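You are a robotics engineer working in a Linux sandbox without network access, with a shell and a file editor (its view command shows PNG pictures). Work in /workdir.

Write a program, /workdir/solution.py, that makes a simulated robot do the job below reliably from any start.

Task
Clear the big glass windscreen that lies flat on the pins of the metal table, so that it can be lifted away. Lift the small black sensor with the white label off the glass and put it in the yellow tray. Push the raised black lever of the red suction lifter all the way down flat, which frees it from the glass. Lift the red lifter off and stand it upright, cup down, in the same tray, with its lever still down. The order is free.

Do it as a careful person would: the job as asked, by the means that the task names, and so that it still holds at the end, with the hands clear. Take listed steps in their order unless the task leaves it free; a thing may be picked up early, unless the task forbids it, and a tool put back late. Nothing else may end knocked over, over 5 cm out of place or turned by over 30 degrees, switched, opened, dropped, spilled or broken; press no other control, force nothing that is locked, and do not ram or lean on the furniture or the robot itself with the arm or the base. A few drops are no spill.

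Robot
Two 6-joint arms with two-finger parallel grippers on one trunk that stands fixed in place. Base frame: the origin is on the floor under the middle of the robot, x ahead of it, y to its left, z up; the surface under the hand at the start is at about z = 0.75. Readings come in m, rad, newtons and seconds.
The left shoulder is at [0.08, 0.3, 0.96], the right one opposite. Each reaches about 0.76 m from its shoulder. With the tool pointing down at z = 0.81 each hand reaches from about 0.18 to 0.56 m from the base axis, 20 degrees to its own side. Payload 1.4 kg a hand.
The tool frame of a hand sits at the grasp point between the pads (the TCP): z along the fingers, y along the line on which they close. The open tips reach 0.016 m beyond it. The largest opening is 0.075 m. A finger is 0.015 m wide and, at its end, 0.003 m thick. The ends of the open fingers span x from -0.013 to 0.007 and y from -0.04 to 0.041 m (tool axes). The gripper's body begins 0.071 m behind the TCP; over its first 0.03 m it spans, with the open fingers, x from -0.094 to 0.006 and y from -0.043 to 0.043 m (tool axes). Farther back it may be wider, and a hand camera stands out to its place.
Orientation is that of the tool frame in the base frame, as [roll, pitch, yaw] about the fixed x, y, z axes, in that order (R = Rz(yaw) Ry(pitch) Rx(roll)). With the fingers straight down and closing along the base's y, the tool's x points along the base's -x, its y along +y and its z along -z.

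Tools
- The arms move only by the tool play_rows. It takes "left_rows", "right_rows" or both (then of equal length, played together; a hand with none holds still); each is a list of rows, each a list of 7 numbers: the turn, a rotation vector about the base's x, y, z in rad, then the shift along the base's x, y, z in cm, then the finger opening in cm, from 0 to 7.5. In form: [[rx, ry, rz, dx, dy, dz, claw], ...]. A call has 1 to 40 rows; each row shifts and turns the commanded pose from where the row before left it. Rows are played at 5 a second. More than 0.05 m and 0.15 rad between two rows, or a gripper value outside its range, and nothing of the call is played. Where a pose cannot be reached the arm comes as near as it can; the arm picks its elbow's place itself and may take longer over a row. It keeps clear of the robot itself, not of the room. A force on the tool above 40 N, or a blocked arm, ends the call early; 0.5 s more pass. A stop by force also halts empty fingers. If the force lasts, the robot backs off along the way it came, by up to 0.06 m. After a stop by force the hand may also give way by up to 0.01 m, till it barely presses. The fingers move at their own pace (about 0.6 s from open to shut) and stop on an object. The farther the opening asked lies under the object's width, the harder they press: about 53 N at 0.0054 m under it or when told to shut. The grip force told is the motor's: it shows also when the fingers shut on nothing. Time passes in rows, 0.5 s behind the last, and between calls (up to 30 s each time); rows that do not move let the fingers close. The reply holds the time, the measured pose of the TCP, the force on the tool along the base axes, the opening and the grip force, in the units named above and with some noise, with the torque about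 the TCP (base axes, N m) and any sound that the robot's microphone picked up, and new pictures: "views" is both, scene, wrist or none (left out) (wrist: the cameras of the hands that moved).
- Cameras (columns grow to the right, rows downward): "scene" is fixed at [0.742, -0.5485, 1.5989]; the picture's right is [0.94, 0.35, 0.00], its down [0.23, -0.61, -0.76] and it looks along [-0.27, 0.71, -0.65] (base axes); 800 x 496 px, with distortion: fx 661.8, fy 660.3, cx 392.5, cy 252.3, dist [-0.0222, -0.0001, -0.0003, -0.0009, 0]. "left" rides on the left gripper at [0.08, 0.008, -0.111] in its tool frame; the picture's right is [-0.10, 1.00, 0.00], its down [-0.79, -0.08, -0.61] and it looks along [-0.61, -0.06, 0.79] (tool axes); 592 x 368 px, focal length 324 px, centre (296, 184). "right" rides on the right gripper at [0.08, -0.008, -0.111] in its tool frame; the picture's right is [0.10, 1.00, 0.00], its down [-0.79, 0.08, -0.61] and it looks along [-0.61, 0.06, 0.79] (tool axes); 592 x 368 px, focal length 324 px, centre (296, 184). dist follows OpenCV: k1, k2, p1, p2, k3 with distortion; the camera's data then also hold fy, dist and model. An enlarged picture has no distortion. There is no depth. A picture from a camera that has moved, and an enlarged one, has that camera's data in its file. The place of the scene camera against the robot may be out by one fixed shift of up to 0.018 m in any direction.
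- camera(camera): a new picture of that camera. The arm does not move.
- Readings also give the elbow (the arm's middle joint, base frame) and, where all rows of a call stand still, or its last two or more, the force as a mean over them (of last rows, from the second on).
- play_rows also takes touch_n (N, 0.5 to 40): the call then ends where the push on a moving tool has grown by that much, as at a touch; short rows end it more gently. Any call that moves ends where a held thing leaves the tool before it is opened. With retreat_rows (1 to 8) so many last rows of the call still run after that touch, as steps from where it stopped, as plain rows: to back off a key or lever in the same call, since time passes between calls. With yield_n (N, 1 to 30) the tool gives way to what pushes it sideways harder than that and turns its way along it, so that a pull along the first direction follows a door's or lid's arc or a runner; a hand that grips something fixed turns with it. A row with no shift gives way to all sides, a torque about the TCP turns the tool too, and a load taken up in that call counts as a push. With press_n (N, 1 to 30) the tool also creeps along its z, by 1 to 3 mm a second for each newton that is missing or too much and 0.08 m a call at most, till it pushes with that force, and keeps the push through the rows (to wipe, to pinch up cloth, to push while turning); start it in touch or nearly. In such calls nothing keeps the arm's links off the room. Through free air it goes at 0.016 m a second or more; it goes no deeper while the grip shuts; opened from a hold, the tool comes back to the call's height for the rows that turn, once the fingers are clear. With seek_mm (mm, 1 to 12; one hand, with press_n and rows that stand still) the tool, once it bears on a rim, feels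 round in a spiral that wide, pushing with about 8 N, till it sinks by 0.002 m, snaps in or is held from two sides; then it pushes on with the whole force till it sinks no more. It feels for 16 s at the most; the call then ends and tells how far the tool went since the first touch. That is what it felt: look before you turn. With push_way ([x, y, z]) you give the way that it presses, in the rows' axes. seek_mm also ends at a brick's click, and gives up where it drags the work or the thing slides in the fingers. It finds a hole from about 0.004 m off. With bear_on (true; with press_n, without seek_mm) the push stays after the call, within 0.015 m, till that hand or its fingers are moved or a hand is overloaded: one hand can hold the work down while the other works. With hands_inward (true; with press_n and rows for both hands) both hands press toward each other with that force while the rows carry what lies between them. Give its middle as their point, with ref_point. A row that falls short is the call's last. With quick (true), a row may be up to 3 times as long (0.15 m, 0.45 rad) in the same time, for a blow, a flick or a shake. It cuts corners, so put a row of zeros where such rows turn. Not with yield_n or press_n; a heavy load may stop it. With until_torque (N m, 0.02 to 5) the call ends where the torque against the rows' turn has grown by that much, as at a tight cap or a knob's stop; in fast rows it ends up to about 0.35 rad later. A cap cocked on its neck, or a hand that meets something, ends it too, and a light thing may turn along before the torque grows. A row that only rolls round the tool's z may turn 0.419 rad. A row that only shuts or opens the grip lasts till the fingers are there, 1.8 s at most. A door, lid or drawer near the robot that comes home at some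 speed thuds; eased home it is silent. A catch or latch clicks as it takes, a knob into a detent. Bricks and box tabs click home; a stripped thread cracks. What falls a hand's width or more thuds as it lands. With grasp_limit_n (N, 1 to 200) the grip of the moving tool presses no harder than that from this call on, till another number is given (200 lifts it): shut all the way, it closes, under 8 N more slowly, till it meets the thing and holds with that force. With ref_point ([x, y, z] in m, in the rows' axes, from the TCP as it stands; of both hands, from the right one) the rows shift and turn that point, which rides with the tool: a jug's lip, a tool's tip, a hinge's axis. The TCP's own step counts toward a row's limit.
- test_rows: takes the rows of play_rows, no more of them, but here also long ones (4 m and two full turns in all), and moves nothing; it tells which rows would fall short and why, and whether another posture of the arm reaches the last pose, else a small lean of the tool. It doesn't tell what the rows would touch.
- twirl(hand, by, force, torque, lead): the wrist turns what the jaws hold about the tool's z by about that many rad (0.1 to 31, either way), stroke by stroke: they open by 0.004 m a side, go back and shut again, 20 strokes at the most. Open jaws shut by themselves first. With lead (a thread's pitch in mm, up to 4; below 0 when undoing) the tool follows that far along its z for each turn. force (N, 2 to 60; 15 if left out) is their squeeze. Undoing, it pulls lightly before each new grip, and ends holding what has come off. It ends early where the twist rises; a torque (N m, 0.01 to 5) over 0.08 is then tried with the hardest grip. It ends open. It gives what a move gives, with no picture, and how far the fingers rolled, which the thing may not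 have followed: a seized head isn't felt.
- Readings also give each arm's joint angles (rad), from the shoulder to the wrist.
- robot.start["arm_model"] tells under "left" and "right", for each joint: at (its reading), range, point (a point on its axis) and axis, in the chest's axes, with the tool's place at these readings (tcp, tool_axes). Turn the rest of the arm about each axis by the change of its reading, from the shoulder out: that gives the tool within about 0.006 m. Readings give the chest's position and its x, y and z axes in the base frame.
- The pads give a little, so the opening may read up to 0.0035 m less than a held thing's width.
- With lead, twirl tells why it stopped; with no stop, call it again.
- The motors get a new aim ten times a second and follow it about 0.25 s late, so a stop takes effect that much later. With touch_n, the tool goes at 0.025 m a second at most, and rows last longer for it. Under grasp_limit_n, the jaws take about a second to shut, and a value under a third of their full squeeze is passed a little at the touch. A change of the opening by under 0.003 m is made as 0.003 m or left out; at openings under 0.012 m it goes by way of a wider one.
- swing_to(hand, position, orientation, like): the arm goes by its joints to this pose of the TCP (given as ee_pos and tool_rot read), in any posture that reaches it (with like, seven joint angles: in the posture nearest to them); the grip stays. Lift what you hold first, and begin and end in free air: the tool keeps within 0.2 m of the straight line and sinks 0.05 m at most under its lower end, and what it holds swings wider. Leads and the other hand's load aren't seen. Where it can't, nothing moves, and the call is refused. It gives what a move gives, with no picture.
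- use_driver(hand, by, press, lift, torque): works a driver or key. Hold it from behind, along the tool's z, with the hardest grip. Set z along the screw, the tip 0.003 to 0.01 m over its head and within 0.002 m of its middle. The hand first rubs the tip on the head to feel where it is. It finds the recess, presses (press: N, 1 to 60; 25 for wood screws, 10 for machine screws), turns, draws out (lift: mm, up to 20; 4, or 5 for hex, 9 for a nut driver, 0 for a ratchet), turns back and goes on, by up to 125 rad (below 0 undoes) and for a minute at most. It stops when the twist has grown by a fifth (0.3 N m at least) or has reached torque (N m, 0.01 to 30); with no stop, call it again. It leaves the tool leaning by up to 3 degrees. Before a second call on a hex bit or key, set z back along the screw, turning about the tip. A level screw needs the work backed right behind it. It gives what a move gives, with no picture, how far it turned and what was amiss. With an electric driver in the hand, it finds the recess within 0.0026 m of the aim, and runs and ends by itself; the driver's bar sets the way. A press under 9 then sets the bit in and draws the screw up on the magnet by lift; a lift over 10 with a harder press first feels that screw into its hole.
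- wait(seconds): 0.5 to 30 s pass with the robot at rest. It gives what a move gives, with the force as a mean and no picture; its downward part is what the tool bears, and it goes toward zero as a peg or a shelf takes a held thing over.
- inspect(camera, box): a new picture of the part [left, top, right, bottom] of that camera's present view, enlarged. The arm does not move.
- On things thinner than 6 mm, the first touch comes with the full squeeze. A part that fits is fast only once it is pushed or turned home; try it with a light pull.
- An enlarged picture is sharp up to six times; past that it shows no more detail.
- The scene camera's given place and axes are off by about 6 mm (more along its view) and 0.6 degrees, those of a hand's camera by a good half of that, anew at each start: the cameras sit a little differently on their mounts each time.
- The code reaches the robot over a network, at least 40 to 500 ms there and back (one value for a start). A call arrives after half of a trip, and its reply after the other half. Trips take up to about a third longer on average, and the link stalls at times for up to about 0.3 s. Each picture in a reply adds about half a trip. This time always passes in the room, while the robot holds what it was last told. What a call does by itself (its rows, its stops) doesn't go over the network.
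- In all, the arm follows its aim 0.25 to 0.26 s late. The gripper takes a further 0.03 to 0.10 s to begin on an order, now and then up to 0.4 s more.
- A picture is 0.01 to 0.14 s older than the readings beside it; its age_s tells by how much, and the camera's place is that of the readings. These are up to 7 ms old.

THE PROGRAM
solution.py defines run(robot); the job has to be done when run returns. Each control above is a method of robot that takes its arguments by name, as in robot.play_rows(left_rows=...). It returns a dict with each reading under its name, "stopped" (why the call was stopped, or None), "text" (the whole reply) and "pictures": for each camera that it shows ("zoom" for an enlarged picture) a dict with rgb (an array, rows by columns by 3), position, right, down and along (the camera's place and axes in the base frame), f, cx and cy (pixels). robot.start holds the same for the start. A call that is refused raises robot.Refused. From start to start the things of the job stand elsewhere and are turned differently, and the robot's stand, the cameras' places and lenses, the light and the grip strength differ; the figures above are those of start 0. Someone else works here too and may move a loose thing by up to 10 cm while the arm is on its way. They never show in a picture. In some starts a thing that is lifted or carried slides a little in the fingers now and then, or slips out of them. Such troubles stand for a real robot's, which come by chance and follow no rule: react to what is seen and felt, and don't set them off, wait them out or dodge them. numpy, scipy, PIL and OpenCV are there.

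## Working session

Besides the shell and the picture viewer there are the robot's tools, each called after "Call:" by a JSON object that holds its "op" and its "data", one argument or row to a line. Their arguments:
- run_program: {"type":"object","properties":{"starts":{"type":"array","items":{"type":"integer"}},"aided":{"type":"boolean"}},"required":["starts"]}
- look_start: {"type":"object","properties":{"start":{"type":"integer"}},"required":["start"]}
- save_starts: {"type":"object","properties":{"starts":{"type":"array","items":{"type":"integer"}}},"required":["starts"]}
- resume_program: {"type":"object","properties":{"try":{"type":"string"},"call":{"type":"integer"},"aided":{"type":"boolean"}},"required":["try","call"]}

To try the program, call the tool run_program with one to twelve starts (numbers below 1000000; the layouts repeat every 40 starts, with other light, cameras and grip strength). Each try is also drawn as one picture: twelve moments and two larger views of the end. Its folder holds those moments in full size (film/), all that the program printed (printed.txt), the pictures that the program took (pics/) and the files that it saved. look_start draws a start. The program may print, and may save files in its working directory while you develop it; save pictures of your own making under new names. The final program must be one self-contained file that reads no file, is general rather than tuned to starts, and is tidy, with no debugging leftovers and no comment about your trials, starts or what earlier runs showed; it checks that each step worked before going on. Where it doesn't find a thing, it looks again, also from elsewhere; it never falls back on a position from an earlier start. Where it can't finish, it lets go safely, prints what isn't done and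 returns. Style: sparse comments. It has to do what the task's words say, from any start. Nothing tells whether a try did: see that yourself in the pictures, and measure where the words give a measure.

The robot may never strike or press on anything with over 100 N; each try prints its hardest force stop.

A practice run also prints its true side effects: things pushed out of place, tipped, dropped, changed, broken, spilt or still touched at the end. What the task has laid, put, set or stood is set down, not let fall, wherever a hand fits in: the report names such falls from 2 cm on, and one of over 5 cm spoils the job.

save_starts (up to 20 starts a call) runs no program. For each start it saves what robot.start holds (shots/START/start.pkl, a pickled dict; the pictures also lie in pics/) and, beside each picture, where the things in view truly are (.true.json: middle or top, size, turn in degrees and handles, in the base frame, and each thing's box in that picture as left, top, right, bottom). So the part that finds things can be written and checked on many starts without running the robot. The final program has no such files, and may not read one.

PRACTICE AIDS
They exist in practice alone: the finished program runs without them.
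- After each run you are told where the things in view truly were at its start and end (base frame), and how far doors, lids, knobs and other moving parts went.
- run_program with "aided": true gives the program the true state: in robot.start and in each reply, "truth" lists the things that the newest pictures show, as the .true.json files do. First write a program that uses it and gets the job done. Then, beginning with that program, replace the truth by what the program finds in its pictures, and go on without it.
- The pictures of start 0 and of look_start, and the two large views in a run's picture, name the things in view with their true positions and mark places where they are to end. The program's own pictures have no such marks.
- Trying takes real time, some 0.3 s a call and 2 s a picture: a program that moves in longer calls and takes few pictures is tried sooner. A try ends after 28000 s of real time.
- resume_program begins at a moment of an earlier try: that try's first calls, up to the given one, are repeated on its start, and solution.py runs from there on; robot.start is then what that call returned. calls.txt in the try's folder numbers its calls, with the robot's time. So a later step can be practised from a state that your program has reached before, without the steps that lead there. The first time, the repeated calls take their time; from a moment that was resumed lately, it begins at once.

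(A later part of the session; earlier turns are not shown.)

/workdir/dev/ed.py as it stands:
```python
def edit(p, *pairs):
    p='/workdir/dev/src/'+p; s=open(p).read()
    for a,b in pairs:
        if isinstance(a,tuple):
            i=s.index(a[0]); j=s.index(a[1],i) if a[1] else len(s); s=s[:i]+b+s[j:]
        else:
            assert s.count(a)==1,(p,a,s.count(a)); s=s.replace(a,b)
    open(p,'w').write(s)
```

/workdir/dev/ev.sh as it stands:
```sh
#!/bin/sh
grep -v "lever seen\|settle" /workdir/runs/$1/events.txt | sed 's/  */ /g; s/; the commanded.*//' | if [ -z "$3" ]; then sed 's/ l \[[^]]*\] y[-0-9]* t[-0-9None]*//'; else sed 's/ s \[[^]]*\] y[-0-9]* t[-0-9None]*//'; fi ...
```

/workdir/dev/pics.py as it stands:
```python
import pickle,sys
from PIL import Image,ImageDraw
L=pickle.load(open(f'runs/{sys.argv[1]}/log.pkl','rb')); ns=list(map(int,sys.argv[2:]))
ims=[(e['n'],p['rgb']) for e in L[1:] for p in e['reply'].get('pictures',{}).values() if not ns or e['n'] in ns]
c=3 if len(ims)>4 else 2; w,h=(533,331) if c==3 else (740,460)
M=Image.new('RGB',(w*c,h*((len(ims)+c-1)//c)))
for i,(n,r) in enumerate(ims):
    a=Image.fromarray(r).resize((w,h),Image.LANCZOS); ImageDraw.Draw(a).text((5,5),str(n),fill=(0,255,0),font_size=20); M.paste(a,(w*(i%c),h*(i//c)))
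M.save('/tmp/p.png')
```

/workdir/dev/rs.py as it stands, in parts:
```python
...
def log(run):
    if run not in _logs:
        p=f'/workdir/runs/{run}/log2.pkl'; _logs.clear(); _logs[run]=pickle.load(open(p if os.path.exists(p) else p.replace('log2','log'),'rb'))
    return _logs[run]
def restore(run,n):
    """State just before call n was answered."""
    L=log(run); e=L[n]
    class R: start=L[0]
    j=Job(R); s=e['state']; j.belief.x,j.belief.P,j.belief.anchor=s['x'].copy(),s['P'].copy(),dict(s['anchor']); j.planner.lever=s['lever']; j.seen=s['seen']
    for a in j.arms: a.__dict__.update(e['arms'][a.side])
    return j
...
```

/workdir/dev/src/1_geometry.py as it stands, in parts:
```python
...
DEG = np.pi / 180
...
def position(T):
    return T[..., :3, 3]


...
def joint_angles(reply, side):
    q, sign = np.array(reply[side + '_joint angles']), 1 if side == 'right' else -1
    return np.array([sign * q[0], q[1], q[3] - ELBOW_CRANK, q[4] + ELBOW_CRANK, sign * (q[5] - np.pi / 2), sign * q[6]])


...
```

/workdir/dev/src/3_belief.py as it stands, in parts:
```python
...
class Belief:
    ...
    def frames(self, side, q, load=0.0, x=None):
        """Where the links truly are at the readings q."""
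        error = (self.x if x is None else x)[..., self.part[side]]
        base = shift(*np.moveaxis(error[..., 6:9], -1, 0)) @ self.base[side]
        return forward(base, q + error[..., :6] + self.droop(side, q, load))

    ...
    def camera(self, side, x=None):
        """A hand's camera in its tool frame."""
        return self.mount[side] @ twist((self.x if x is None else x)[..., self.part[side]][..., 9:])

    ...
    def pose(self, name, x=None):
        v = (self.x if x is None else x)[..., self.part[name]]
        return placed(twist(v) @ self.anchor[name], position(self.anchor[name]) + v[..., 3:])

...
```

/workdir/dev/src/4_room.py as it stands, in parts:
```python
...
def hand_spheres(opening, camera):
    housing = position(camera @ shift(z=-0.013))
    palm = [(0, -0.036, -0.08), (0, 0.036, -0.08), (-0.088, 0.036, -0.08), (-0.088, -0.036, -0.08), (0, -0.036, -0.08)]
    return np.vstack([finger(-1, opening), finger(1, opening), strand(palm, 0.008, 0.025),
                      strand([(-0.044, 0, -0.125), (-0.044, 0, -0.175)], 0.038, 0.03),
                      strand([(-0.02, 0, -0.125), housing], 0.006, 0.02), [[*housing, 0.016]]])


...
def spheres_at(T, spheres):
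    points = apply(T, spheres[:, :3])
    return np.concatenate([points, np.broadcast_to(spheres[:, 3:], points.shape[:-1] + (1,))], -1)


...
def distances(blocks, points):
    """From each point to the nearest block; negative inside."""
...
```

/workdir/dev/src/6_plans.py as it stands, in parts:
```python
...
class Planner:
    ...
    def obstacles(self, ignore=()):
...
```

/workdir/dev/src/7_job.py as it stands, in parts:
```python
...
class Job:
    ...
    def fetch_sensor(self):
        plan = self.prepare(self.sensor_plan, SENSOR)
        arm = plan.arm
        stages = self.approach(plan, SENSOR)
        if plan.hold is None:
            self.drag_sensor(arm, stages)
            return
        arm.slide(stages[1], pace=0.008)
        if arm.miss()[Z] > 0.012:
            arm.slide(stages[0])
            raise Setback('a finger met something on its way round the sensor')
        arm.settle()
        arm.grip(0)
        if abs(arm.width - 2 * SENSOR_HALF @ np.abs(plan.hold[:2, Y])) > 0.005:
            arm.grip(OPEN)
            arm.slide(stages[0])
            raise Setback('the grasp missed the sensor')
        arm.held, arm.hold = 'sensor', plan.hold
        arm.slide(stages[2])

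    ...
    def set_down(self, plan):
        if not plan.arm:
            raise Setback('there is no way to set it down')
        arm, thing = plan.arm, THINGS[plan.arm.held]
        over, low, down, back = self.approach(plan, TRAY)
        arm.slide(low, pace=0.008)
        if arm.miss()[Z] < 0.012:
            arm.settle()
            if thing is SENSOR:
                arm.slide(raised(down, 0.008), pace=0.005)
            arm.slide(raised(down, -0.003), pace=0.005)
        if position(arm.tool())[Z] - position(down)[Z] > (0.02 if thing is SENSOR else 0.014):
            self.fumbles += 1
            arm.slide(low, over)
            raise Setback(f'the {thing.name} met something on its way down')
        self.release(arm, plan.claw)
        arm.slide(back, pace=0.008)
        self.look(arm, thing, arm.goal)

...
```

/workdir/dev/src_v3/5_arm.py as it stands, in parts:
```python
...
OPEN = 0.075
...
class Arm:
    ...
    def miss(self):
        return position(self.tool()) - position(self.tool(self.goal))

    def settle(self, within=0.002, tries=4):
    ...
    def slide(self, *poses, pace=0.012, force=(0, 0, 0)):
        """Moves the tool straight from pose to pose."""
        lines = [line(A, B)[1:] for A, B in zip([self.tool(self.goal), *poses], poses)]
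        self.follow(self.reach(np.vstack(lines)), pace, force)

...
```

View /workdir/runs/030_start8/film.png

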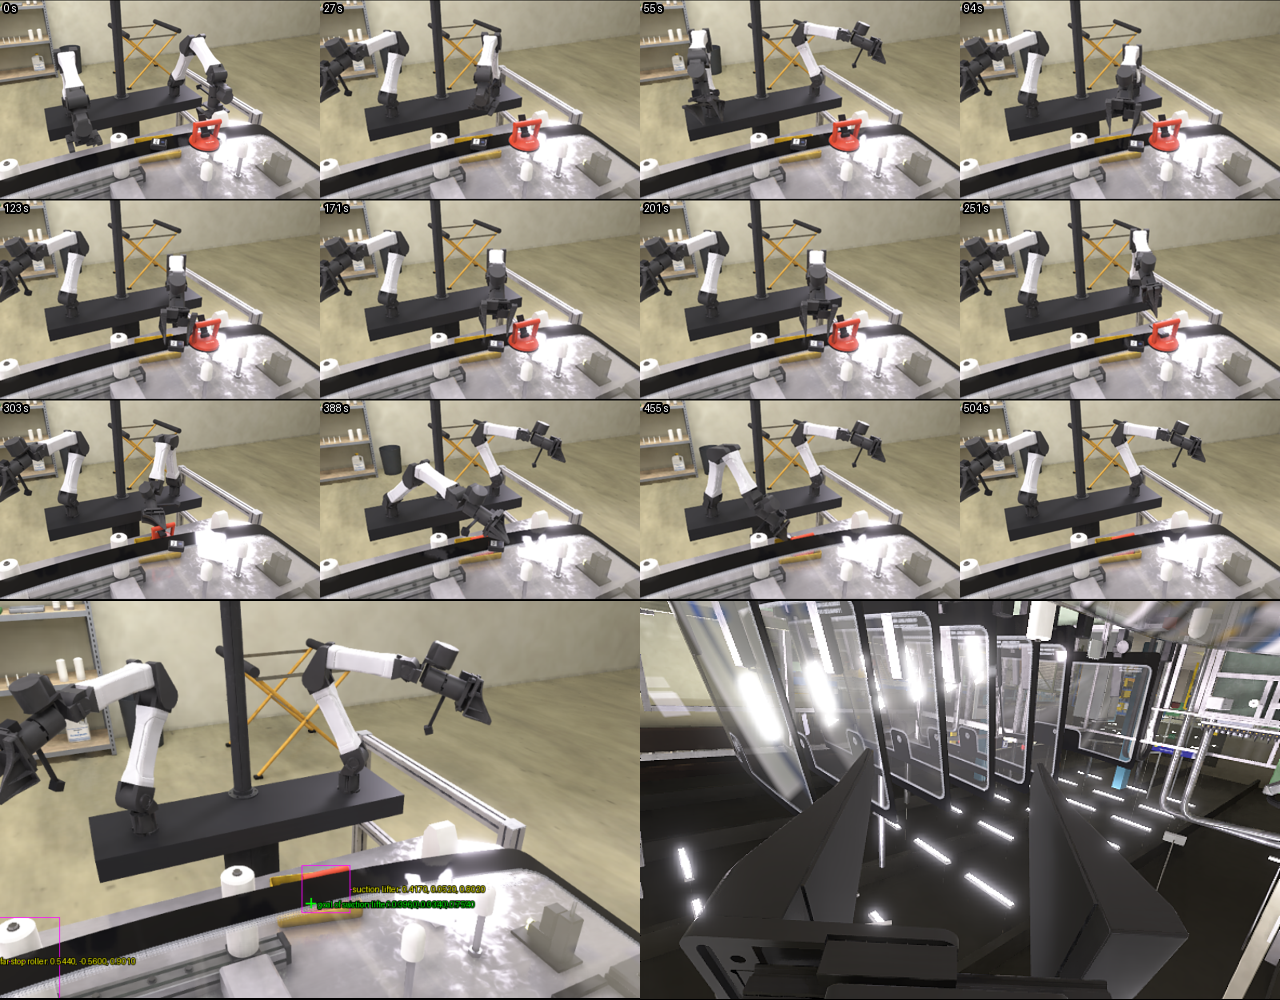

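```bash
cd /workdir && OMP_NUM_THREADS=1 python3 - <<'E'
exec(open('dev/rs.py').read())
run='030_start8'; L=log(run)
for n in (27,28,29,34,35,41,42,43,44,45,55,56):
    r=L[n]['reply']; j=restore(run,n); a=j.arms[0]; q=joint_angles(r,'left')
    print(n,L[n]['name'],r['left_force'],r['left_ft_torque'],'q-goal',((q-a.goal)/DEG).round(1),'aim-goal',((a.aim-a.goal)/DEG).round(1))
j=restore(run,28); a=j.arms[0]; b=j.belief
for q in (a.goal,joint_angles(L[28]['reply'],'left')):
    fr=b.frames('left',q); sp=spheres_at(fr[-1],hand_spheres(OPEN,b.camera('left')))
    blocks=j.planner.obstacles()
    d=np.array([distances([bl],sp[:,:3])-sp[:,3] for bl in blocks])
    for k in np.argsort(d.min(1))[:4]:
        i=d[k].argmin(); print('block',k,'of',len(blocks),'gap %.3f'%d[k,i],'sphere',i,len(sp),hand_spheres(OPEN,b.camera('left'))[i],sp[i])
    print(position(fr[-1]),b.pose('sensor')[:3,3], b.x[:9]/DEG)
E
python3 dev/pics.py 030_start8 26 33
```

```text
27 play_rows [-7.9, 3.6, -3.2] [-0.01, -0.03, 0.1] q-goal [-0.2  0.2 -0.5  0.5 -0.6 -0.1] aim-goal [-0.2 -0.5  2.3 -0.6 -1.2  0.2]
28 play_rows [-5.5, 2.2, 1.9] [0.13, 0.07, 0.1] q-goal [-0.1 -0.8 -0.9 -0.2 -0.4  0.1] aim-goal [-0.3 -5.   0.8  4.8  0.1  0.2]
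29 play_rows [4.3, -2.0, -0.4] [0.04, -0.06, 0.0] q-goal [-0.2  0.4  0.9 -0.7 -0.3  0.3] aim-goal [ 0.1  6.2 -1.5 -4.8  0.3  0.3]
34 play_rows [-4.7, 1.8, -1.2] [-0.03, -0.05, 0.03] q-goal [-0.2  0.4 -0.9  0.4 -0.4  0. ] aim-goal [ 0.   0.3  0.4  0.2 -0.4  0.2]
35 play_rows [-8.4, 4.4, -0.2] [0.09, -0.04, 0.15] q-goal [-0.1 -0.3 -1.7  0.4 -0.3  0.1] aim-goal [-0.3 -5.   0.8  4.8  0.   0.2]
41 play_rows [-3.3, 1.2, -0.8] [0.03, 0.05, -0.05] q-goal [-0.2  0.3 -0.9  0.1 -0.4 -0.1] aim-goal [-0.1  0.5  0.6 -0.3 -0.2 -0.3]
42 play_rows [-1.4, -0.2, -0.7] [-0.03, -0.09, 0.02] q-goal [ 0.   0.3 -0.7 -0.3  0.  -0.1] aim-goal [ 0.2  0.6 -0.3 -0.4 -0.2 -0.3]
43 play_rows [6.8, -3.9, 1.2] [0.03, 0.07, 0.0] q-goal [ 0.   0.2  0.5  0.4  0.  -0.1] aim-goal [ 0.4 -0.7  0.6 -0.5  0.3 -0.2]
44 play_rows [2.0, -1.6, -0.3] [0.0, 0.05, 0.01] q-goal [ 0.1 -0.1  0.1 -0.3  0.1 -0.1] aim-goal [ 0.3 -1.   1.2  0.3  0.3 -0.2]
45 play_rows [-9.0, 3.3, -0.3] [0.06, -0.07, 0.05] q-goal [ 0.  -1.2  0.  -0.2  0.1  0. ] aim-goal [ 0.2 -6.8  1.7  3.8  0.2 -0.2]
55 play_rows [1.2, -0.6, 0.7] [-0.06, 0.02, 0.02] q-goal [-0.  -0.3  1.2 -0.6 -0.2  0. ] aim-goal [ 0.3 -1.8  0.9 -1.1  0.2 -0.4]
56 play_rows [-9.1, 3.9, -0.5] [0.02, 0.02, 0.06] q-goal [-0.1 -1.1  0.2 -0.8 -0.   0.1] aim-goal [ 0.1 -6.2  3.3  3.9  0.   0.2]
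block 7 of 22 gap 0.004 sphere 24 74 [0.005 0.037 0.015 0.   ] [0.691 0.013 0.968 0.   ]
block 8 of 22 gap 0.004 sphere 0 74 [ 0.005 -0.037  0.015  0.   ] [ 0.662 -0.056  0.973  0.   ]
block 15 of 22 gap 0.008 sphere 25 74 [0.005 0.037 0.001 0.   ] [0.68  0.018 0.975 0.   ]
block 19 of 22 gap 0.010 sphere 35 74 [ 0.005  0.05  -0.033  0.   ] [0.658 0.043 0.991 0.   ]
[ 0.667 -0.016  0.983] [ 0.675 -0.021  0.967] [-0.468  0.353  2.053 -0.156 -2.029 -4.253  0.597  0.257  0.549]
block 15 of 22 gap 0.009 sphere 24 74 [0.005 0.037 0.015 0.   ] [0.694 0.012 0.986 0.   ]
block 19 of 22 gap 0.010 sphere 35 74 [ 0.005  0.05  -0.033  0.   ] [0.659 0.043 1.007 0.   ]
block 18 of 22 gap 0.014 sphere 44 74 [-0.052  0.052 -0.037  0.   ] [0.682 0.039 1.061 0.   ]
block 7 of 22 gap 0.021 sphere 24 74 [0.005 0.037 0.015 0.   ] [0.694 0.012 0.986 0.   ]
[ 0.669 -0.017  1.001] [ 0.675 -0.021  0.967] [-0.468  0.353  2.053 -0.156 -2.029 -4.253  0.597  0.257  0.549]
```

View /tmp/p.png

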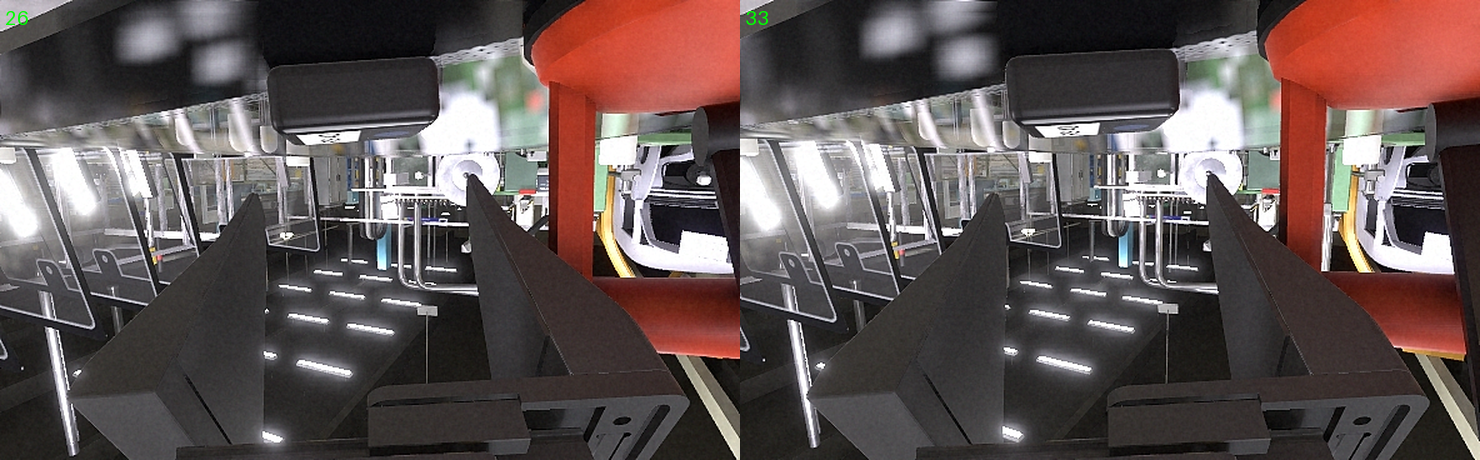

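```bash
cd /workdir && python3 - <<'E'
exec(open('dev/ed.py').read())
edit('7_job.py',
("""        arm.slide(stages[1], pace=0.008)
        if arm.miss()[Z] > 0.012:
""","""        arm.slide(stages[1], pace=0.008)
        arm.settle(0.006, 2)
        if arm.miss()[Z] > 0.01:
"""),
("""        arm.slide(low, pace=0.008)
        if arm.miss()[Z] < 0.012:
""","""        arm.slide(low, pace=0.008)
        arm.settle(0.012, 1)
        if arm.miss()[Z] < 0.012:
"""))
E
dev/build.sh; dev/ev.sh 030_start8 135-200 | grep -v "sight \(tray\|lifter\)" | cut -c1-140 | tail -22; dev/ev.sh 030_start17 0-45 | grep -v "sight \(sensor\|lifter\)" | cut -c1-120 | head -40
```

```text
1725 solution.py
168 437.4 slide [ 1 -1 2] [616 -17 984] s [628 -18 978] y152 t4 tray[ 22 -16] -0.0
170 440.7 grip 0 0.0554 s [634 -15 978] y163 t4 tray[ 22 -16]
171 443.0 slide [ 0 0 -4] [ 616 -16 1018] HELD[-8 -3 0] s [ 633 -16 1013] y163 t5 tray[ 22 -16] -0.0
171 443.0 PLACE_SENSOR
171 443.0 APPROACH cost 1.7 lean 48
173 454.9 travel right miss [-1 -2 -5] lean 47 q [ 0.63 0.32 2.04 0.07 -0.5 -0.53] HELD[ -6 -13 3] s [354 -6 820] y-104 t23 tray[-46 34] tra
175 454.9 LOOK tray
176 461.9 travel right miss [-4 -1 -7] lean 44 q [ 0.49 0.2 1.76 0.42 -0.28 -1.05] HELD[ -5 -13 3] s [465 -66 915] y-114 t43 tray[ 22 -16]
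178 467.9 travel right miss [-3 -2 -4] lean 47 q [ 0.63 0.31 2.05 0.07 -0.5 -0.53] HELD[ -8 -13 3] s [354 -6 820] y-104 t23 tray[-46 34] tra
179 469.4 slide [-2 -1 -4] [346 -25 831] HELD[ -8 -13 3] s [355 -5 821] y-104 t23 tray[-45 33] tray[ 22 -16] -0.0
180 471.0 spot [-69 32 13] yaw 180 tilt 22 tray err [-6 -1 -1 1]
181 473.8 slide [3 2 5] [350 -21 797] HELD[-10 -13 2] s [361 -1 787] y-104 t22 tray[-43 31] tray[ 22 -15] -0.0
186 481.6 slide [-6 -3 -3] [339 -36 784] HELD[ -9 -13 3] s [349 -16 774] y-104 t24 tray[-60 39] tray[ 23 -16] -0.0
187 483.6 slide [-1 5 4] [344 -28 781] HELD[-10 -13 1] s [355 -8 772] y-103 t20 tray[-51 35] tray[ 23 -16] -0.0
188 485.3 grip 0.067 0.0672 s [353 -11 765] y-105 t0 tray[-53 35] tray[ 23 -16]
189 488.4 slide [ -8 -9 -15] [337 -42 815] s [351 -12 765] y-105 t0 tray[-55 33] tray[ 22 -16] -0.0
189 488.4 LOOK sensor
190 492.6 travel right miss [-1 1 0] lean 34 q [ 0.66 0.42 1.74 0.55 -0.43 0.13] s [351 -12 765] y-105 t0 tray[-55 33] tray[ 22 -16]
191 492.6 sight sensor hand ok 1.08/1.0 d [ 6.1 2.3 10.3] range 0.20 err [-5 -1 0 0]
194 503.7 sight sensor scene MISS -2.53/1.0 -1.00/1.0 -0.78/1.0 -0.98/1.0 d [0. 0. 0.] range 1.35 err [-7 -2 -1 0]
194 503.7 left [-0.4 0.1 0. 2. -1.3 -4.2] [ 7. 6.4 -1.1] [ 0.4 0.3 -0.5] [ 2.7 -1.1 -1.8]
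194 503.7 right [ 0.2 0.4 0.3 1.2 -1.4 -0.8] [ 4.6 -8.3 4.6] [-0.4 -0.6 -0.2] [ 3.3 -0.3 0.1]
 0 0.0 sight tray scene ok NEW 1.00/1.0 0.47/0.5 d [nan nan nan] range 1.28 err [-24 -20 0 0]
 4 20.8 PULL_TRAY
 4 20.8 LOOK lifter
 5 29.9 travel right miss [ 0 1 -1] lean 35 q [-0.2 0.2 0.92 1.4 0.13 -0.72] s [ 461 -607 983] y92 t2
 6 29.9 LOOK tray
 7 37.2 travel right miss [0 2 0] lean 28 q [ 0.34 0.03 2.07 1.34 0.39 -0.52] s [ 461 -607 983] y92 t2
 8 37.2 sight tray hand ok 1.00/0.9 d [-9. 16.2 9.9] range 0.31 err [-7 -2 0 -1]
 8 37.2 LOOK tray
 9 42.4 travel right miss [ 1 -1 2] lean 13 q [ 0.33 -0.35 2.35 1.01 0.19 -0.93] s [ 461 -607 983] y92 t2
 10 42.4 sight tray hand ok 1.00/1.0 d [-0.9 -0.6 0.1] range 0.28 err [-5 -2 0 -1]
 10 42.4 APPROACH cost 0.0 lean 20
 11 45.5 grip 0 0.0 s [ 461 -607 983] y92 t2
 12 49.1 travel right miss [-1 0 -1] lean 19 q [ 0.39 -0.08 2.39 0.59 0.23 -0.69] s [ 461 -607 983] y92 t2
 13 49.1 sight tray hand ok 1.00/0.5 0.72/0.4 1.00/0.5 d [ 0.8 0.6 -1.6] range 0.21 err [-3 -2 0 -1]
 14 51.8 slide [ 0 -1 -1] [ 272 -290 830] s [ 461 -607 983] y92 t2 51.9
 15 55.8 slide [-1 -1 -1] [ 271 -289 780] s [ 461 -607 983] y92 t2 51.9
 16 59.5 slide [-2 -1 -1] [ 315 -313 779] s [ 461 -607 983] y92 t2 51.9
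 17 62.9 slide [-1 -1 -1] [ 303 -306 830] s [ 461 -607 983] y92 t2 51.9
 17 62.9 LOOK tray
 18 66.3 travel right miss [-1 -2 0] lean 18 q [ 0.24 0.16 2.22 1. 0.16 -1.08] s [ 461 -607 983] y92 t2
 19 66.3 sight tray hand ok 0.94/1.0 d [ 1.1 -3.4 -2.4] range 0.23 err [-4 -4 0 0]
 19 66.3 FETCH_SENSOR
 19 66.3 LOOK sensor
 20 83.3 travel right miss [ 2 -1 0] lean 50 q [-0.74 0.48 0.78 1.02 -0.31 -1.15] s [ 426 -536 982] y92 t2
 23 97.0 travel right miss [ 1 -2 -1] lean 33 q [-0.69 0.58 0.6 1.58 -0.49 -0.2 ] s [ 426 -536 982] y92 t2
 24 97.0 APPROACH cost 2.5 lean 27
 25 103.8 grip 0.075 0.0744 s [ 426 -536 982] y92 t2
 26 108.0 travel right miss [ 1 0 -1] lean 27 q [-0.65 0.37 0.94 1.41 -0.29 -0.63] s [ 426 -536 982] y92 t2
 28 110.5 slide [ 1 -1 -2] [ 410 -542 1037] s [ 426 -536 982] y92 t2 51.9
 30 115.3 slide [1 0 0] [ 419 -541 991] s [ 426 -536 982] y92 t2 51.9
 31 117.5 grip 0 0.0452 s [ 426 -537 982] y92 t3
 32 120.1 slide [-1 1 -1] [ 417 -541 1029] HELD[ 5 -6 0] s [ 423 -535 1020] y92 t3 51.9
 32 120.1 PLACE_SENSOR
 32 120.1 APPROACH cost 1.8 lean 9
 33 131.4 travel right miss [ 3 -1 3] lean 9 q [-0.05 -0.04 2.2 0.84 -0.13 -0.66] HELD[ 0 -1 -1] s [ 278 -317 832] y126 
 34 131.4 sight tray hand ok 1.00/0.6 0.17/0.1 1.00/0.6 d [-0.6 0.1 0.4] range 0.23 err [-3 -5 0 0]
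 35 134.1 slide [-1 -1 -1] [ 270 -323 839] HELD[ 0 -2 -2] s [ 276 -317 829] y127 t21 tray[-54 29] 51.9
 35 134.1 spot [ 58 -36 14] yaw 155 tilt 22 tray err [-3 -5 0 0]
 36 137.4 slide [ 0 -1 0] [ 271 -323 797] HELD[ 0 -1 -1] s [ 277 -317 786] y127 t21 tray[-54 28] 51.9
 37 139.6 slide [-1 -2 0] [ 271 -334 792] HELD[-1 -2 -1] s [ 278 -328 782] y127 t21 tray[-61 37] 51.9
```

Call:
{"op": "run_program", "data": {
  "starts": [29,30,31,32,33,36,37,38,34,0],
  "aided": true
}}

```text
start 29: the program ran to its end; ended at 317 s after 173 calls; force stops 0; side effects: none; picture: runs/031_start29/film.png
truly, at the start (base frame, m): rain sensor middle [0.656, -0.175, 0.982], turned 103.0 degrees; kit tray top [0.333, 0.074, 0.754], turned -82.0 degrees; red lifter lever middle [0.604, 0.006, 1.014], turned to 51.9 degrees (shut 0.0, open 52.0); suction lifter middle [0.62, 0.006, 1.005], turned -90.0 degrees; near stop roller middle [0.494, -0.29, 0.901], turned to 0.0 degrees (shut 0.0, open 360.0); kit tray middle [0.333, 0.074, 0.767], turned -82.0 degrees; glass feeler middle [0.74, 0.32, 0.88], slid to 0.0108 (shut 0.0, open 0.025)
truly, at the end (base frame, m): rain sensor middle [0.384, 0.031, 0.765], turned -166.0 degrees; kit tray top [0.331, 0.086, 0.754], turned -83.0 degrees; red lifter lever middle [0.295, 0.099, 0.791], turned to -0.0 degrees (shut 0.0, open 52.0); suction lifter middle [0.322, 0.101, 0.802], turned -85.0 degrees; near stop roller middle [0.494, -0.29, 0.901], turned to 0.0 degrees (shut 0.0, open 360.0)
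truly, parts that move: red lifter lever turns from 0 (shut) to 52 (open) degrees: 51.9 at the start, 0 to 51.9 on the way, -0 at the end; near stop roller turns from 0 (shut) to 360 (open) degrees: 0 at the start, 0 to 0 on the way, 0 at the end; glass feeler slides from 0 (shut) to 25 (open) mm: 10.8 at the start, 10.8 to 10.8 on the way, 10.8 at the end
Setback: the lifter met something on its way down.
Done.
calls 173 time 316.6 cpu 35

start 30: the program ran to its end; ended at 273 s after 126 calls; force stops 0; side effects: none; picture: runs/031_start30/film.png
truly, at the start (base frame, m): rain sensor middle [0.666, -0.147, 0.983], turned -44.0 degrees; red lifter lever middle [0.654, 0.056, 1.014], turned to 51.9 degrees (shut 0.0, open 52.0); suction lifter middle [0.67, 0.056, 1.005], turned -90.0 degrees; near stop roller middle [0.544, -0.24, 0.901], turned to 0.0 degrees (shut 0.0, open 360.0); kit tray middle [0.336, -0.026, 0.767], turned 41.0 degrees; glass feeler middle [0.79, 0.37, 0.88], slid to 0.0108 (shut 0.0, open 0.025)
truly, at the end (base frame, m): rain sensor middle [0.308, -0.085, 0.765], turned 37.0 degrees; kit tray top [0.338, -0.028, 0.754], turned 40.0 degrees; red lifter lever middle [0.336, 0.008, 0.791], turned to -0.0 degrees (shut 0.0, open 52.0); suction lifter middle [0.359, -0.006, 0.802], turned -121.0 degrees; far stop roller middle [0.544, -0.61, 0.901], turned to 0.0 degrees (shut 0.0, open 360.0)
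truly, parts that move: red lifter lever turns from 0 (shut) to 52 (open) degrees: 51.9 at the start, -0 to 51.9 on the way, -0 at the end; near stop roller turns from 0 (shut) to 360 (open) degrees: 0 at the start, 0 to 0 on the way, 0 at the end; glass feeler slides from 0 (shut) to 25 (open) mm: 10.8 at the start, 10.8 to 10.8 on the way, 10.8 at the end; far stop roller turns from 0 (shut) to 360 (open) degrees: 0 at the start, 0 to 0 on the way, 0 at the end
Done.
calls 126 time 272.5 cpu 21

start 31: the program ran to its end; ended at 598 s after 194 calls; force stops 0; side effects: none; picture: runs/031_start31/film.png
truly, at the start (base frame, m): rain sensor middle [0.674, -0.157, 0.983], turned -120.0 degrees; kit tray top [0.286, -0.042, 0.754], turned -90.0 degrees; red lifter lever middle [0.554, 0.056, 1.014], turned to 51.9 degrees (shut 0.0, open 52.0); suction lifter middle [0.57, 0.056, 1.005], turned -90.0 degrees; near stop roller middle [0.444, -0.24, 0.901], turned to 0.0 degrees (shut 0.0, open 360.0); kit tray middle [0.286, -0.042, 0.767], turned -90.0 degrees; far stop roller middle [0.444, -0.61, 0.901], turned to 0.0 degrees (shut 0.0, open 360.0)
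truly, at the end (base frame, m): rain sensor middle [0.3, 0.029, 0.765], turned -90.0 degrees; kit tray top [0.288, -0.043, 0.754], turned -90.0 degrees; red lifter lever middle [0.268, -0.072, 0.791], turned to -0.0 degrees (shut 0.0, open 52.0); suction lifter middle [0.294, -0.065, 0.802], turned -76.0 degrees; far stop roller middle [0.444, -0.61, 0.901], turned to 0.0 degrees (shut 0.0, open 360.0); near stop roller middle [0.444, -0.24, 0.901], turned to 0.0 degrees (shut 0.0, open 360.0)
truly, parts that move: red lifter lever turns from 0 (shut) to 52 (open) degrees: 51.9 at the start, 0 to 51.9 on the way, -0 at the end; near stop roller turns from 0 (shut) to 360 (open) degrees: 0 at the start, 0 to 0 on the way, 0 at the end; far stop roller turns from 0 (shut) to 360 (open) degrees: 0 at the start, 0 to 0 on the way, 0 at the end
Setback: the grasp missed the sensor.
Setback: the grasp missed the sensor.
Setback: the right arm was stopped (stopped in row 6 (right hand): the held thing left the tool; the commanded pose is now the measured one).
Done.
calls 194 time 597.3 cpu 129

start 32: the program ran to its end; ended at 269 s after 122 calls; force stops 0; side effects: none; picture: runs/031_start32/film.png
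truly, at the start (base frame, m): rain sensor middle [0.606, -0.171, 0.984], turned 57.0 degrees; kit tray top [0.44, 0.043, 0.754], turned -98.0 degrees; red lifter lever middle [0.604, 0.056, 1.014], turned to 51.9 degrees (shut 0.0, open 52.0); suction lifter middle [0.62, 0.056, 1.005], turned -90.0 degrees; near stop roller middle [0.494, -0.24, 0.901], turned to 0.0 degrees (shut 0.0, open 360.0); kit tray middle [0.44, 0.043, 0.767], turned -98.0 degrees; glass feeler middle [0.74, 0.37, 0.88], slid to 0.0108 (shut 0.0, open 0.025)
truly, at the end (base frame, m): rain sensor middle [0.388, -0.008, 0.765], turned 52.0 degrees; kit tray top [0.438, 0.042, 0.754], turned -100.0 degrees; red lifter lever middle [0.426, 0.061, 0.791], turned to -0.0 degrees (shut 0.0, open 52.0); suction lifter middle [0.452, 0.068, 0.802], turned -75.0 degrees
truly, parts that move: red lifter lever turns from 0 (shut) to 52 (open) degrees: 51.9 at the start, 0 to 51.9 on the way, -0 at the end; near stop roller turns from 0 (shut) to 360 (open) degrees: 0 at the start, 0 to 0 on the way, 0 at the end; glass feeler slides from 0 (shut) to 25 (open) mm: 10.8 at the start, 10.8 to 10.8 on the way, 10.8 at the end; far stop roller turns from 0 (shut) to 360 (open) degrees: 0 at the start, 0 to 0 on the way, 0 at the end
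Done.
calls 122 time 268.5 cpu 28

start 33: the program ran to its end; ended at 362 s after 149 calls; force stops 0; side effects: none; picture: runs/031_start33/film.png
truly, at the start (base frame, m): rain sensor middle [0.654, -0.053, 0.98], turned -127.0 degrees; kit tray top [0.338, 0.077, 0.754], turned -5.0 degrees; red lifter lever middle [0.604, 0.106, 1.014], turned to 51.9 degrees (shut 0.0, open 52.0); suction lifter middle [0.62, 0.106, 1.005], turned -90.0 degrees; near stop roller middle [0.494, -0.19, 0.901], turned to 0.0 degrees (shut 0.0, open 360.0); kit tray middle [0.338, 0.077, 0.767], turned -5.0 degrees; far stop roller middle [0.494, -0.56, 0.901], turned to 0.0 degrees (shut 0.0, open 360.0); glass feeler middle [0.74, 0.42, 0.88], slid to 0.0108 (shut 0.0, open 0.025)
truly, at the end (base frame, m): rain sensor middle [0.283, 0.111, 0.765], turned 150.0 degrees; kit tray top [0.341, 0.076, 0.754], turned -5.0 degrees; red lifter lever middle [0.344, 0.071, 0.791], turned to -0.0 degrees (shut 0.0, open 52.0); suction lifter middle [0.371, 0.069, 0.802], turned -93.0 degrees; far stop roller middle [0.494, -0.56, 0.901], turned to 0.0 degrees (shut 0.0, open 360.0)
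truly, parts that move: red lifter lever turns from 0 (shut) to 52 (open) degrees: 51.9 at the start, -0 to 51.9 on the way, -0 at the end; near stop roller turns from 0 (shut) to 360 (open) degrees: 0 at the start, 0 to 0 on the way, 0 at the end; far stop roller turns from 0 (shut) to 360 (open) degrees: 0 at the start, 0 to 0 on the way, 0 at the end; glass feeler slides from 0 (shut) to 25 (open) mm: 10.8 at the start, 10.8 to 10.8 on the way, 10.8 at the end
Done.
calls 149 time 361.5 cpu 58

start 36: the program ran to its end; ended at 398 s after 145 calls; force stops 0; side effects: rain sensor was let fall 3 cm into its place; picture: runs/031_start36/film.png
truly, at the start (base frame, m): rain sensor middle [0.613, -0.157, 0.983], turned -59.0 degrees; kit tray top [0.3, 0.102, 0.754], turned 78.0 degrees; red lifter lever middle [0.554, 0.056, 1.014], turned to 51.9 degrees (shut 0.0, open 52.0); suction lifter middle [0.57, 0.056, 1.005], turned -90.0 degrees; near stop roller middle [0.444, -0.24, 0.901], turned to 0.0 degrees (shut 0.0, open 360.0); kit tray middle [0.3, 0.102, 0.767], turned 78.0 degrees; glass feeler middle [0.69, 0.37, 0.88], slid to 0.0108 (shut 0.0, open 0.025)
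truly, at the end (base frame, m): rain sensor middle [0.512, -0.059, 0.977], turned -42.0 degrees; kit tray top [0.3, 0.102, 0.754], turned 78.0 degrees; red lifter lever middle [0.289, 0.108, 0.791], turned to -0.0 degrees (shut 0.0, open 52.0); suction lifter middle [0.302, 0.132, 0.802], turned -28.0 degrees; near stop roller middle [0.444, -0.24, 0.901], turned to 0.0 degrees (shut 0.0, open 360.0)
truly, parts that move: red lifter lever turns from 0 (shut) to 52 (open) degrees: 51.9 at the start, 0 to 51.9 on the way, -0 at the end; near stop roller turns from 0 (shut) to 360 (open) degrees: 0 at the start, 0 to 0 on the way, 0 at the end; glass feeler slides from 0 (shut) to 25 (open) mm: 10.8 at the start, 10.8 to 10.8 on the way, 10.8 at the end
Setback: the right arm was stopped (stopped in row 8 (right hand): the held thing left the tool; the commanded pose is now the measured one).
Setback: the right arm cannot get at the sensor.
Setback: the right arm cannot get at the sensor.
Setback: the right arm cannot get at the sensor.
Setback: the right arm cannot get at the sensor.
Setback: the right arm cannot get at the sensor.
Setback: the right arm cannot get at the sensor.
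Setback: the right arm cannot get at the sensor.
Setback: the right arm cannot get at the sensor.
Setback: the right arm cannot get at the sensor.
Not done: the sensor does not stand in the tray
calls 145 time 397.4 cpu 64

start 37: the program ran to its end; ended at 268 s after 115 calls; force stops 0; side effects: none; picture: runs/031_start37/film.png
truly, at the start (base frame, m): rain sensor middle [0.672, 0.003, 0.98], turned -128.0 degrees; kit tray top [0.323, 0.126, 0.754], turned 168.0 degrees; red lifter lever middle [0.654, 0.156, 1.014], turned to 51.9 degrees (shut 0.0, open 52.0); suction lifter middle [0.67, 0.156, 1.005], turned -90.0 degrees; near stop roller middle [0.544, -0.14, 0.901], turned to 0.0 degrees (shut 0.0, open 360.0); kit tray middle [0.323, 0.126, 0.767], turned 168.0 degrees; far stop roller middle [0.544, -0.51, 0.901], turned to 0.0 degrees (shut 0.0, open 360.0)
truly, at the end (base frame, m): rain sensor middle [0.4, 0.147, 0.765], turned -168.0 degrees; kit tray top [0.331, 0.124, 0.754], turned 168.0 degrees; red lifter lever middle [0.282, 0.124, 0.791], turned to -0.0 degrees (shut 0.0, open 52.0); suction lifter middle [0.309, 0.126, 0.802], turned -85.0 degrees; far stop roller middle [0.544, -0.51, 0.901], turned to 0.0 degrees (shut 0.0, open 360.0)
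truly, parts that move: red lifter lever turns from 0 (shut) to 52 (open) degrees: 51.9 at the start, -0 to 51.9 on the way, -0 at the end; near stop roller turns from 0 (shut) to 360 (open) degrees: 0 at the start, 0 to 0 on the way, 0 at the end; far stop roller turns from 0 (shut) to 360 (open) degrees: 0 at the start, 0 to 0 on the way, 0 at the end
Done.
calls 115 time 267.4 cpu 27

start 38: the program ran to its end; ended at 516 s after 195 calls; force stops 0; side effects: none; picture: runs/031_start38/film.png
truly, at the start (base frame, m): rain sensor middle [0.708, -0.107, 0.983], turned -104.0 degrees; kit tray top [0.305, -0.118, 0.754], turned -5.0 degrees; red lifter lever middle [0.604, 0.106, 1.014], turned to 51.9 degrees (shut 0.0, open 52.0); suction lifter middle [0.62, 0.106, 1.005], turned -90.0 degrees; near stop roller middle [0.494, -0.19, 0.901], turned to 0.0 degrees (shut 0.0, open 360.0); kit tray middle [0.305, -0.118, 0.767], turned -5.0 degrees; far stop roller middle [0.494, -0.56, 0.901], turned to 0.0 degrees (shut 0.0, open 360.0)
truly, at the end (base frame, m): rain sensor middle [0.239, -0.146, 0.765], turned 19.0 degrees; kit tray top [0.305, -0.119, 0.754], turned -5.0 degrees; red lifter lever middle [0.303, -0.121, 0.791], turned to -0.0 degrees (shut 0.0, open 52.0); suction lifter middle [0.33, -0.124, 0.802], turned -94.0 degrees; far stop roller middle [0.494, -0.56, 0.901], turned to 0.0 degrees (shut 0.0, open 360.0)
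truly, parts that move: red lifter lever turns from 0 (shut) to 52 (open) degrees: 51.9 at the start, -0 to 51.9 on the way, -0 at the end; near stop roller turns from 0 (shut) to 360 (open) degrees: 0 at the start, 0 to 0 on the way, 0 at the end; far stop roller turns from 0 (shut) to 360 (open) degrees: 0 at the start, 0 to 0 on the way, 0 at the end; glass feeler slides from 0 (shut) to 25 (open) mm: 10.8 at the start, 10.8 to 10.8 on the way, 10.8 at the end
Done.
calls 195 time 516.0 cpu 143

start 34: the program ran to its end; ended at 1816 s after 660 calls; force stops 0; side effects: none; picture: runs/031_start34/film.png
truly, at the start (base frame, m): rain sensor middle [0.774, 0.028, 0.978], turned 74.0 degrees; kit tray top [0.366, 0.103, 0.754], turned -9.0 degrees; red lifter lever middle [0.654, 0.156, 1.014], turned to 51.9 degrees (shut 0.0, open 52.0); suction lifter middle [0.67, 0.156, 1.005], turned -90.0 degrees; near stop roller middle [0.544, -0.14, 0.901], turned to 0.0 degrees (shut 0.0, open 360.0); kit tray middle [0.366, 0.103, 0.767], turned -9.0 degrees; far stop roller middle [0.544, -0.51, 0.901], turned to 0.0 degrees (shut 0.0, open 360.0); glass feeler middle [0.79, 0.47, 0.88], slid to 0.0108 (shut 0.0, open 0.025)
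truly, at the end (base frame, m): rain sensor middle [0.75, 0.04, 0.977], turned 73.0 degrees; red lifter lever middle [0.37, 0.092, 0.791], turned to -0.0 degrees (shut 0.0, open 52.0); suction lifter middle [0.397, 0.092, 0.802], turned -91.0 degrees
truly, parts that move: red lifter lever turns from 0 (shut) to 52 (open) degrees: 51.9 at the start, -0 to 51.9 on the way, -0 at the end; near stop roller turns from 0 (shut) to 360 (open) degrees: 0 at the start, 0 to 0 on the way, 0 at the end; far stop roller turns from 0 (shut) to 360 (open) degrees: 0 at the start, 0 to 0 on the way, 0 at the end; glass feeler slides from 0 (shut) to 25 (open) mm: 10.8 at the start, 10.8 to 10.8 on the way, 10.8 at the end
Not done: the sensor does not stand in the tray
calls 660 time 1815.7 cpu 458

start 0: the program ran to its end; ended at 289 s after 120 calls; force stops 0; side effects: none; picture: runs/031_start0/film.png
truly, at the start (base frame, m): rain sensor middle [0.784, -0.043, 0.98], turned 12.0 degrees; kit tray top [0.369, 0.077, 0.754], turned -63.0 degrees; red lifter lever middle [0.704, 0.106, 1.014], turned to 51.9 degrees (shut 0.0, open 52.0); suction lifter middle [0.72, 0.106, 1.005], turned -90.0 degrees; near stop roller middle [0.594, -0.19, 0.901], turned to 0.0 degrees (shut 0.0, open 360.0); kit tray middle [0.369, 0.077, 0.767], turned -63.0 degrees; far stop roller middle [0.594, -0.56, 0.901], turned to 0.0 degrees (shut 0.0, open 360.0)
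truly, at the end (base frame, m): rain sensor middle [0.784, -0.043, 0.98], turned 12.0 degrees; red lifter lever middle [0.365, 0.046, 0.791], turned to -0.0 degrees (shut 0.0, open 52.0); suction lifter middle [0.39, 0.055, 0.802], turned -71.0 degrees
truly, parts that move: red lifter lever turns from 0 (shut) to 52 (open) degrees: 51.9 at the start, -0 to 51.9 on the way, -0 at the end; near stop roller turns from 0 (shut) to 360 (open) degrees: 0 at the start, 0 to 0 on the way, 0 at the end; far stop roller turns from 0 (shut) to 360 (open) degrees: 0 at the start, 0 to 0 on the way, 0 at the end; glass feeler slides from 0 (shut) to 25 (open) mm: 10.8 at the start, 10.8 to 10.8 on the way, 10.8 at the end
Setback: the right arm cannot get at the sensor.
Setback: the left arm cannot get at the sensor.
Setback: the right arm cannot get at the sensor.
Setback: the right arm cannot get at the sensor.
Setback: the right arm cannot get at the sensor.
Setback: the right arm cannot get at the sensor.
Setback: the right arm cannot get at the sensor.
Setback: the right arm cannot get at the sensor.
Setback: the right arm cannot get at the sensor.
Setback: the right arm cannot get at the sensor.
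Not done: the sensor does not stand in the tray
calls 120 time 288.5 cpu 53
```

```bash
cd /workdir && dev/ev.sh 031_start36 0-75 | grep -v "sight \(tray\|lifter\)" | cut -c1-150 | head -62
```

```text
 0 0.0 sight sensor scene ok NEW 1.07/1.0 -0.02/1.0 -0.68/1.0 -0.72/1.0 d [nan nan nan] range 0.89 err [ 9 -13 0 -1]
 4 19.2 FETCH_SENSOR
 4 19.2 LOOK lifter
 6 42.9 travel right miss [-1 0 -4] lean 66 q [ 0.53 0.18 1.24 0.55 -0.08 -1.27] s [ 613 -157 983] y-59 t2
 7 42.9 LOOK tray
 8 51.7 travel right miss [-1 -1 -2] lean 14 q [1.09 0.6 1.33 0.96 0.06 0.53] s [ 613 -157 983] y-59 t2
 9 51.7 LOOK sensor
 11 64.3 travel right miss [ 0 -2 0] lean 53 q [ 0.16 0.69 0.49 1.17 -0.53 -1.54] s [ 613 -157 983] y-59 t2
 12 64.3 sight sensor hand ok 1.07/1.0 d [ 8.3 -3.2 1.7] range 0.21 err [ 5 2 -1 -1]
 12 64.3 APPROACH cost 2.7 lean 48
 13 70.7 grip 0 0.0 s [ 613 -157 983] y-59 t2
 15 83.1 travel right miss [ 0 -1 -1] lean 54 q [ 0.11 0.68 0.89 0.69 -0.4 1.32] s [ 613 -157 983] y-59 t2
 16 83.1 sight sensor hand ok 1.03/1.0 d [-2.4 3. -0.4] range 0.15 err [ 2 2 -2 -1]
 17 85.3 slide [ 0 0 -3] [ 635 -137 1019] s [ 613 -157 983] y-59 t2 51.9
 18 87.0 DRAG_SENSOR
 19 90.3 slide [-1 0 4] [ 634 -137 1002] s [ 613 -157 983] y-59 t2 51.9
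 20 92.2 slide [-1 0 2] [ 634 -137 1000] s [ 613 -157 983] y-59 t2 51.9
 21 97.7 slide [-3 2 0] [ 580 -148 1000] s [ 558 -162 983] y-65 t2 51.9
 22 99.5 slide [-2 2 2] [ 581 -149 1002] s [ 558 -162 983] y-65 t2 51.9
 23 101.5 slide [ 0 0 -2] [ 583 -152 1022] s [ 558 -162 983] y-65 t2 51.9
 23 101.5 LOOK sensor
 24 104.4 travel right miss [-1 0 -2] lean 56 q [ 0.1 0.39 1.18 0.63 -0.28 1.19] s [ 558 -162 983] y-65 t2
 25 104.4 sight sensor hand ok 1.01/1.0 d [ 1.9 -8.6 -3.9] range 0.16 err [3 2 0 1]
 25 104.4 FETCH_SENSOR
 25 104.4 LOOK sensor
 26 126.2 travel right miss [-1 0 -2] lean 47 q [ 0.29 0.5 0.9 0.92 -0.06 -0.89] s [ 558 -162 983] y-65 t2
 27 126.2 sight sensor hand ok 1.07/1.0 d [1.1 2.4 2.2] range 0.17 err [1 3 0 1]
 27 126.2 APPROACH cost 2.7 lean 39
 28 132.6 grip 0.075 0.0747 s [ 558 -162 983] y-65 t2
 29 136.6 travel right miss [ 0 -1 -1] lean 39 q [ 0.29 0.43 0.95 1.07 0.02 -0.07] s [ 558 -162 983] y-65 t2
 30 136.6 sight sensor hand ok 0.91/1.0 d [-4.2 0.1 2.1] range 0.18 err [1 0 0 1]
 31 138.8 slide [ 0 0 -2] [ 535 -170 1034] s [ 558 -162 983] y-65 t2 51.9
 32 141.8 slide [ 0 -1 0] [ 548 -167 991] s [ 558 -162 983] y-65 t2 51.9
 33 143.6 grip 0 0.0455 s [ 560 -163 983] y-69 t2
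 34 146.1 slide [-1 -2 -4] [ 546 -168 1027] HELD[ 0 -1 1] s [ 558 -163 1018] y-69 t3 51.9
 34 146.1 PLACE_SENSOR
 34 146.1 APPROACH cost 1.6 lean 40
 35 151.9 STOP stopped in row 8 (right hand): the held thing left the tool
 36 153.0 SETBACK in approach the right arm was stopped (stopped in row 8 (right hand): the held thing left the tool
 36 153.0 SETBACK in place_sensor the right arm was stopped (stopped in row 8 (right hand): the held thing left the tool
 36 153.0 FIND sensor
 39 163.5 sight sensor scene ok -2.99/1.0 1.08/1.0 -0.07/1.0 -0.07/1.0 d [ 43.4 17.7 -17.7] range 0.89 err [ 0 2 -3 0]
 39 163.5 PUSH_LEVER
 39 163.5 LOOK lifter
 41 181.8 travel left miss [ 0 -1 -5] lean 45 q [-0.45 0.23 1.14 0.99 -0.18 1.73] s [512 -59 977] y-42 t4
 42 181.8 sight sensor hand ok 0.94/1.0 d [3.8 4.7 8.7] range 0.39 err [ 0 -8 -3 0]
 42 181.8 LOOK tray
 43 190.5 travel left miss [ 1 -1 -3] lean 9 q [-0.59 0.32 1.8 1.03 0.15 0.08] s [512 -59 977] y-42 t4
 44 190.5 LOOK lifter
 45 199.8 travel left miss [ 0 -2 -2] lean 50 q [-0.8 0.41 1.12 1.04 -0.72 1.62] s [512 -59 977] y-42 t4
 46 199.8 sight sensor hand ok 1.07/1.0 d [-0.5 -0.7 -0.3] range 0.29 err [ 2 -8 -3 1]
 46 199.8 APPROACH cost 0.0 lean 53
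 47 202.5 grip 0 0.0 s [512 -59 977] y-42 t4
 48 208.1 travel left miss [-2 -1 -4] lean 52 q [-0.67 0.45 0.97 0.89 -0.46 0.75] s [512 -59 977] y-42 t4
 49 208.1 sight sensor hand ok 1.04/1.0 d [1.1 0.1 0.3] range 0.27 err [ 3 -8 -3 1]
 50 210.5 slide [-1 0 -4] [ 527 63 1069] s [512 -59 977] y-42 t4 51.9
 52 215.1 slide [-2 -2 14] [ 525 58 1061] s [512 -59 977] y-42 t4 49.6
 53 217.4 slide [-6 -3 -3] [ 514 56 1038] s [512 -59 977] y-42 t4 29.6
 54 219.6 ['heard: click']
 54 219.6 slide [ -8 0 -16] [ 505 58 1015] s [512 -59 977] y-42 t4 0.0
 55 222.1 slide [-2 -1 -9] [ 504 56 1010] s [512 -59 977] y-42 t4 -0.0
 56 224.4 slide [ 3 -1 5] [ 506 54 1009] s [512 -59 977] y-42 t4 -0.0
```

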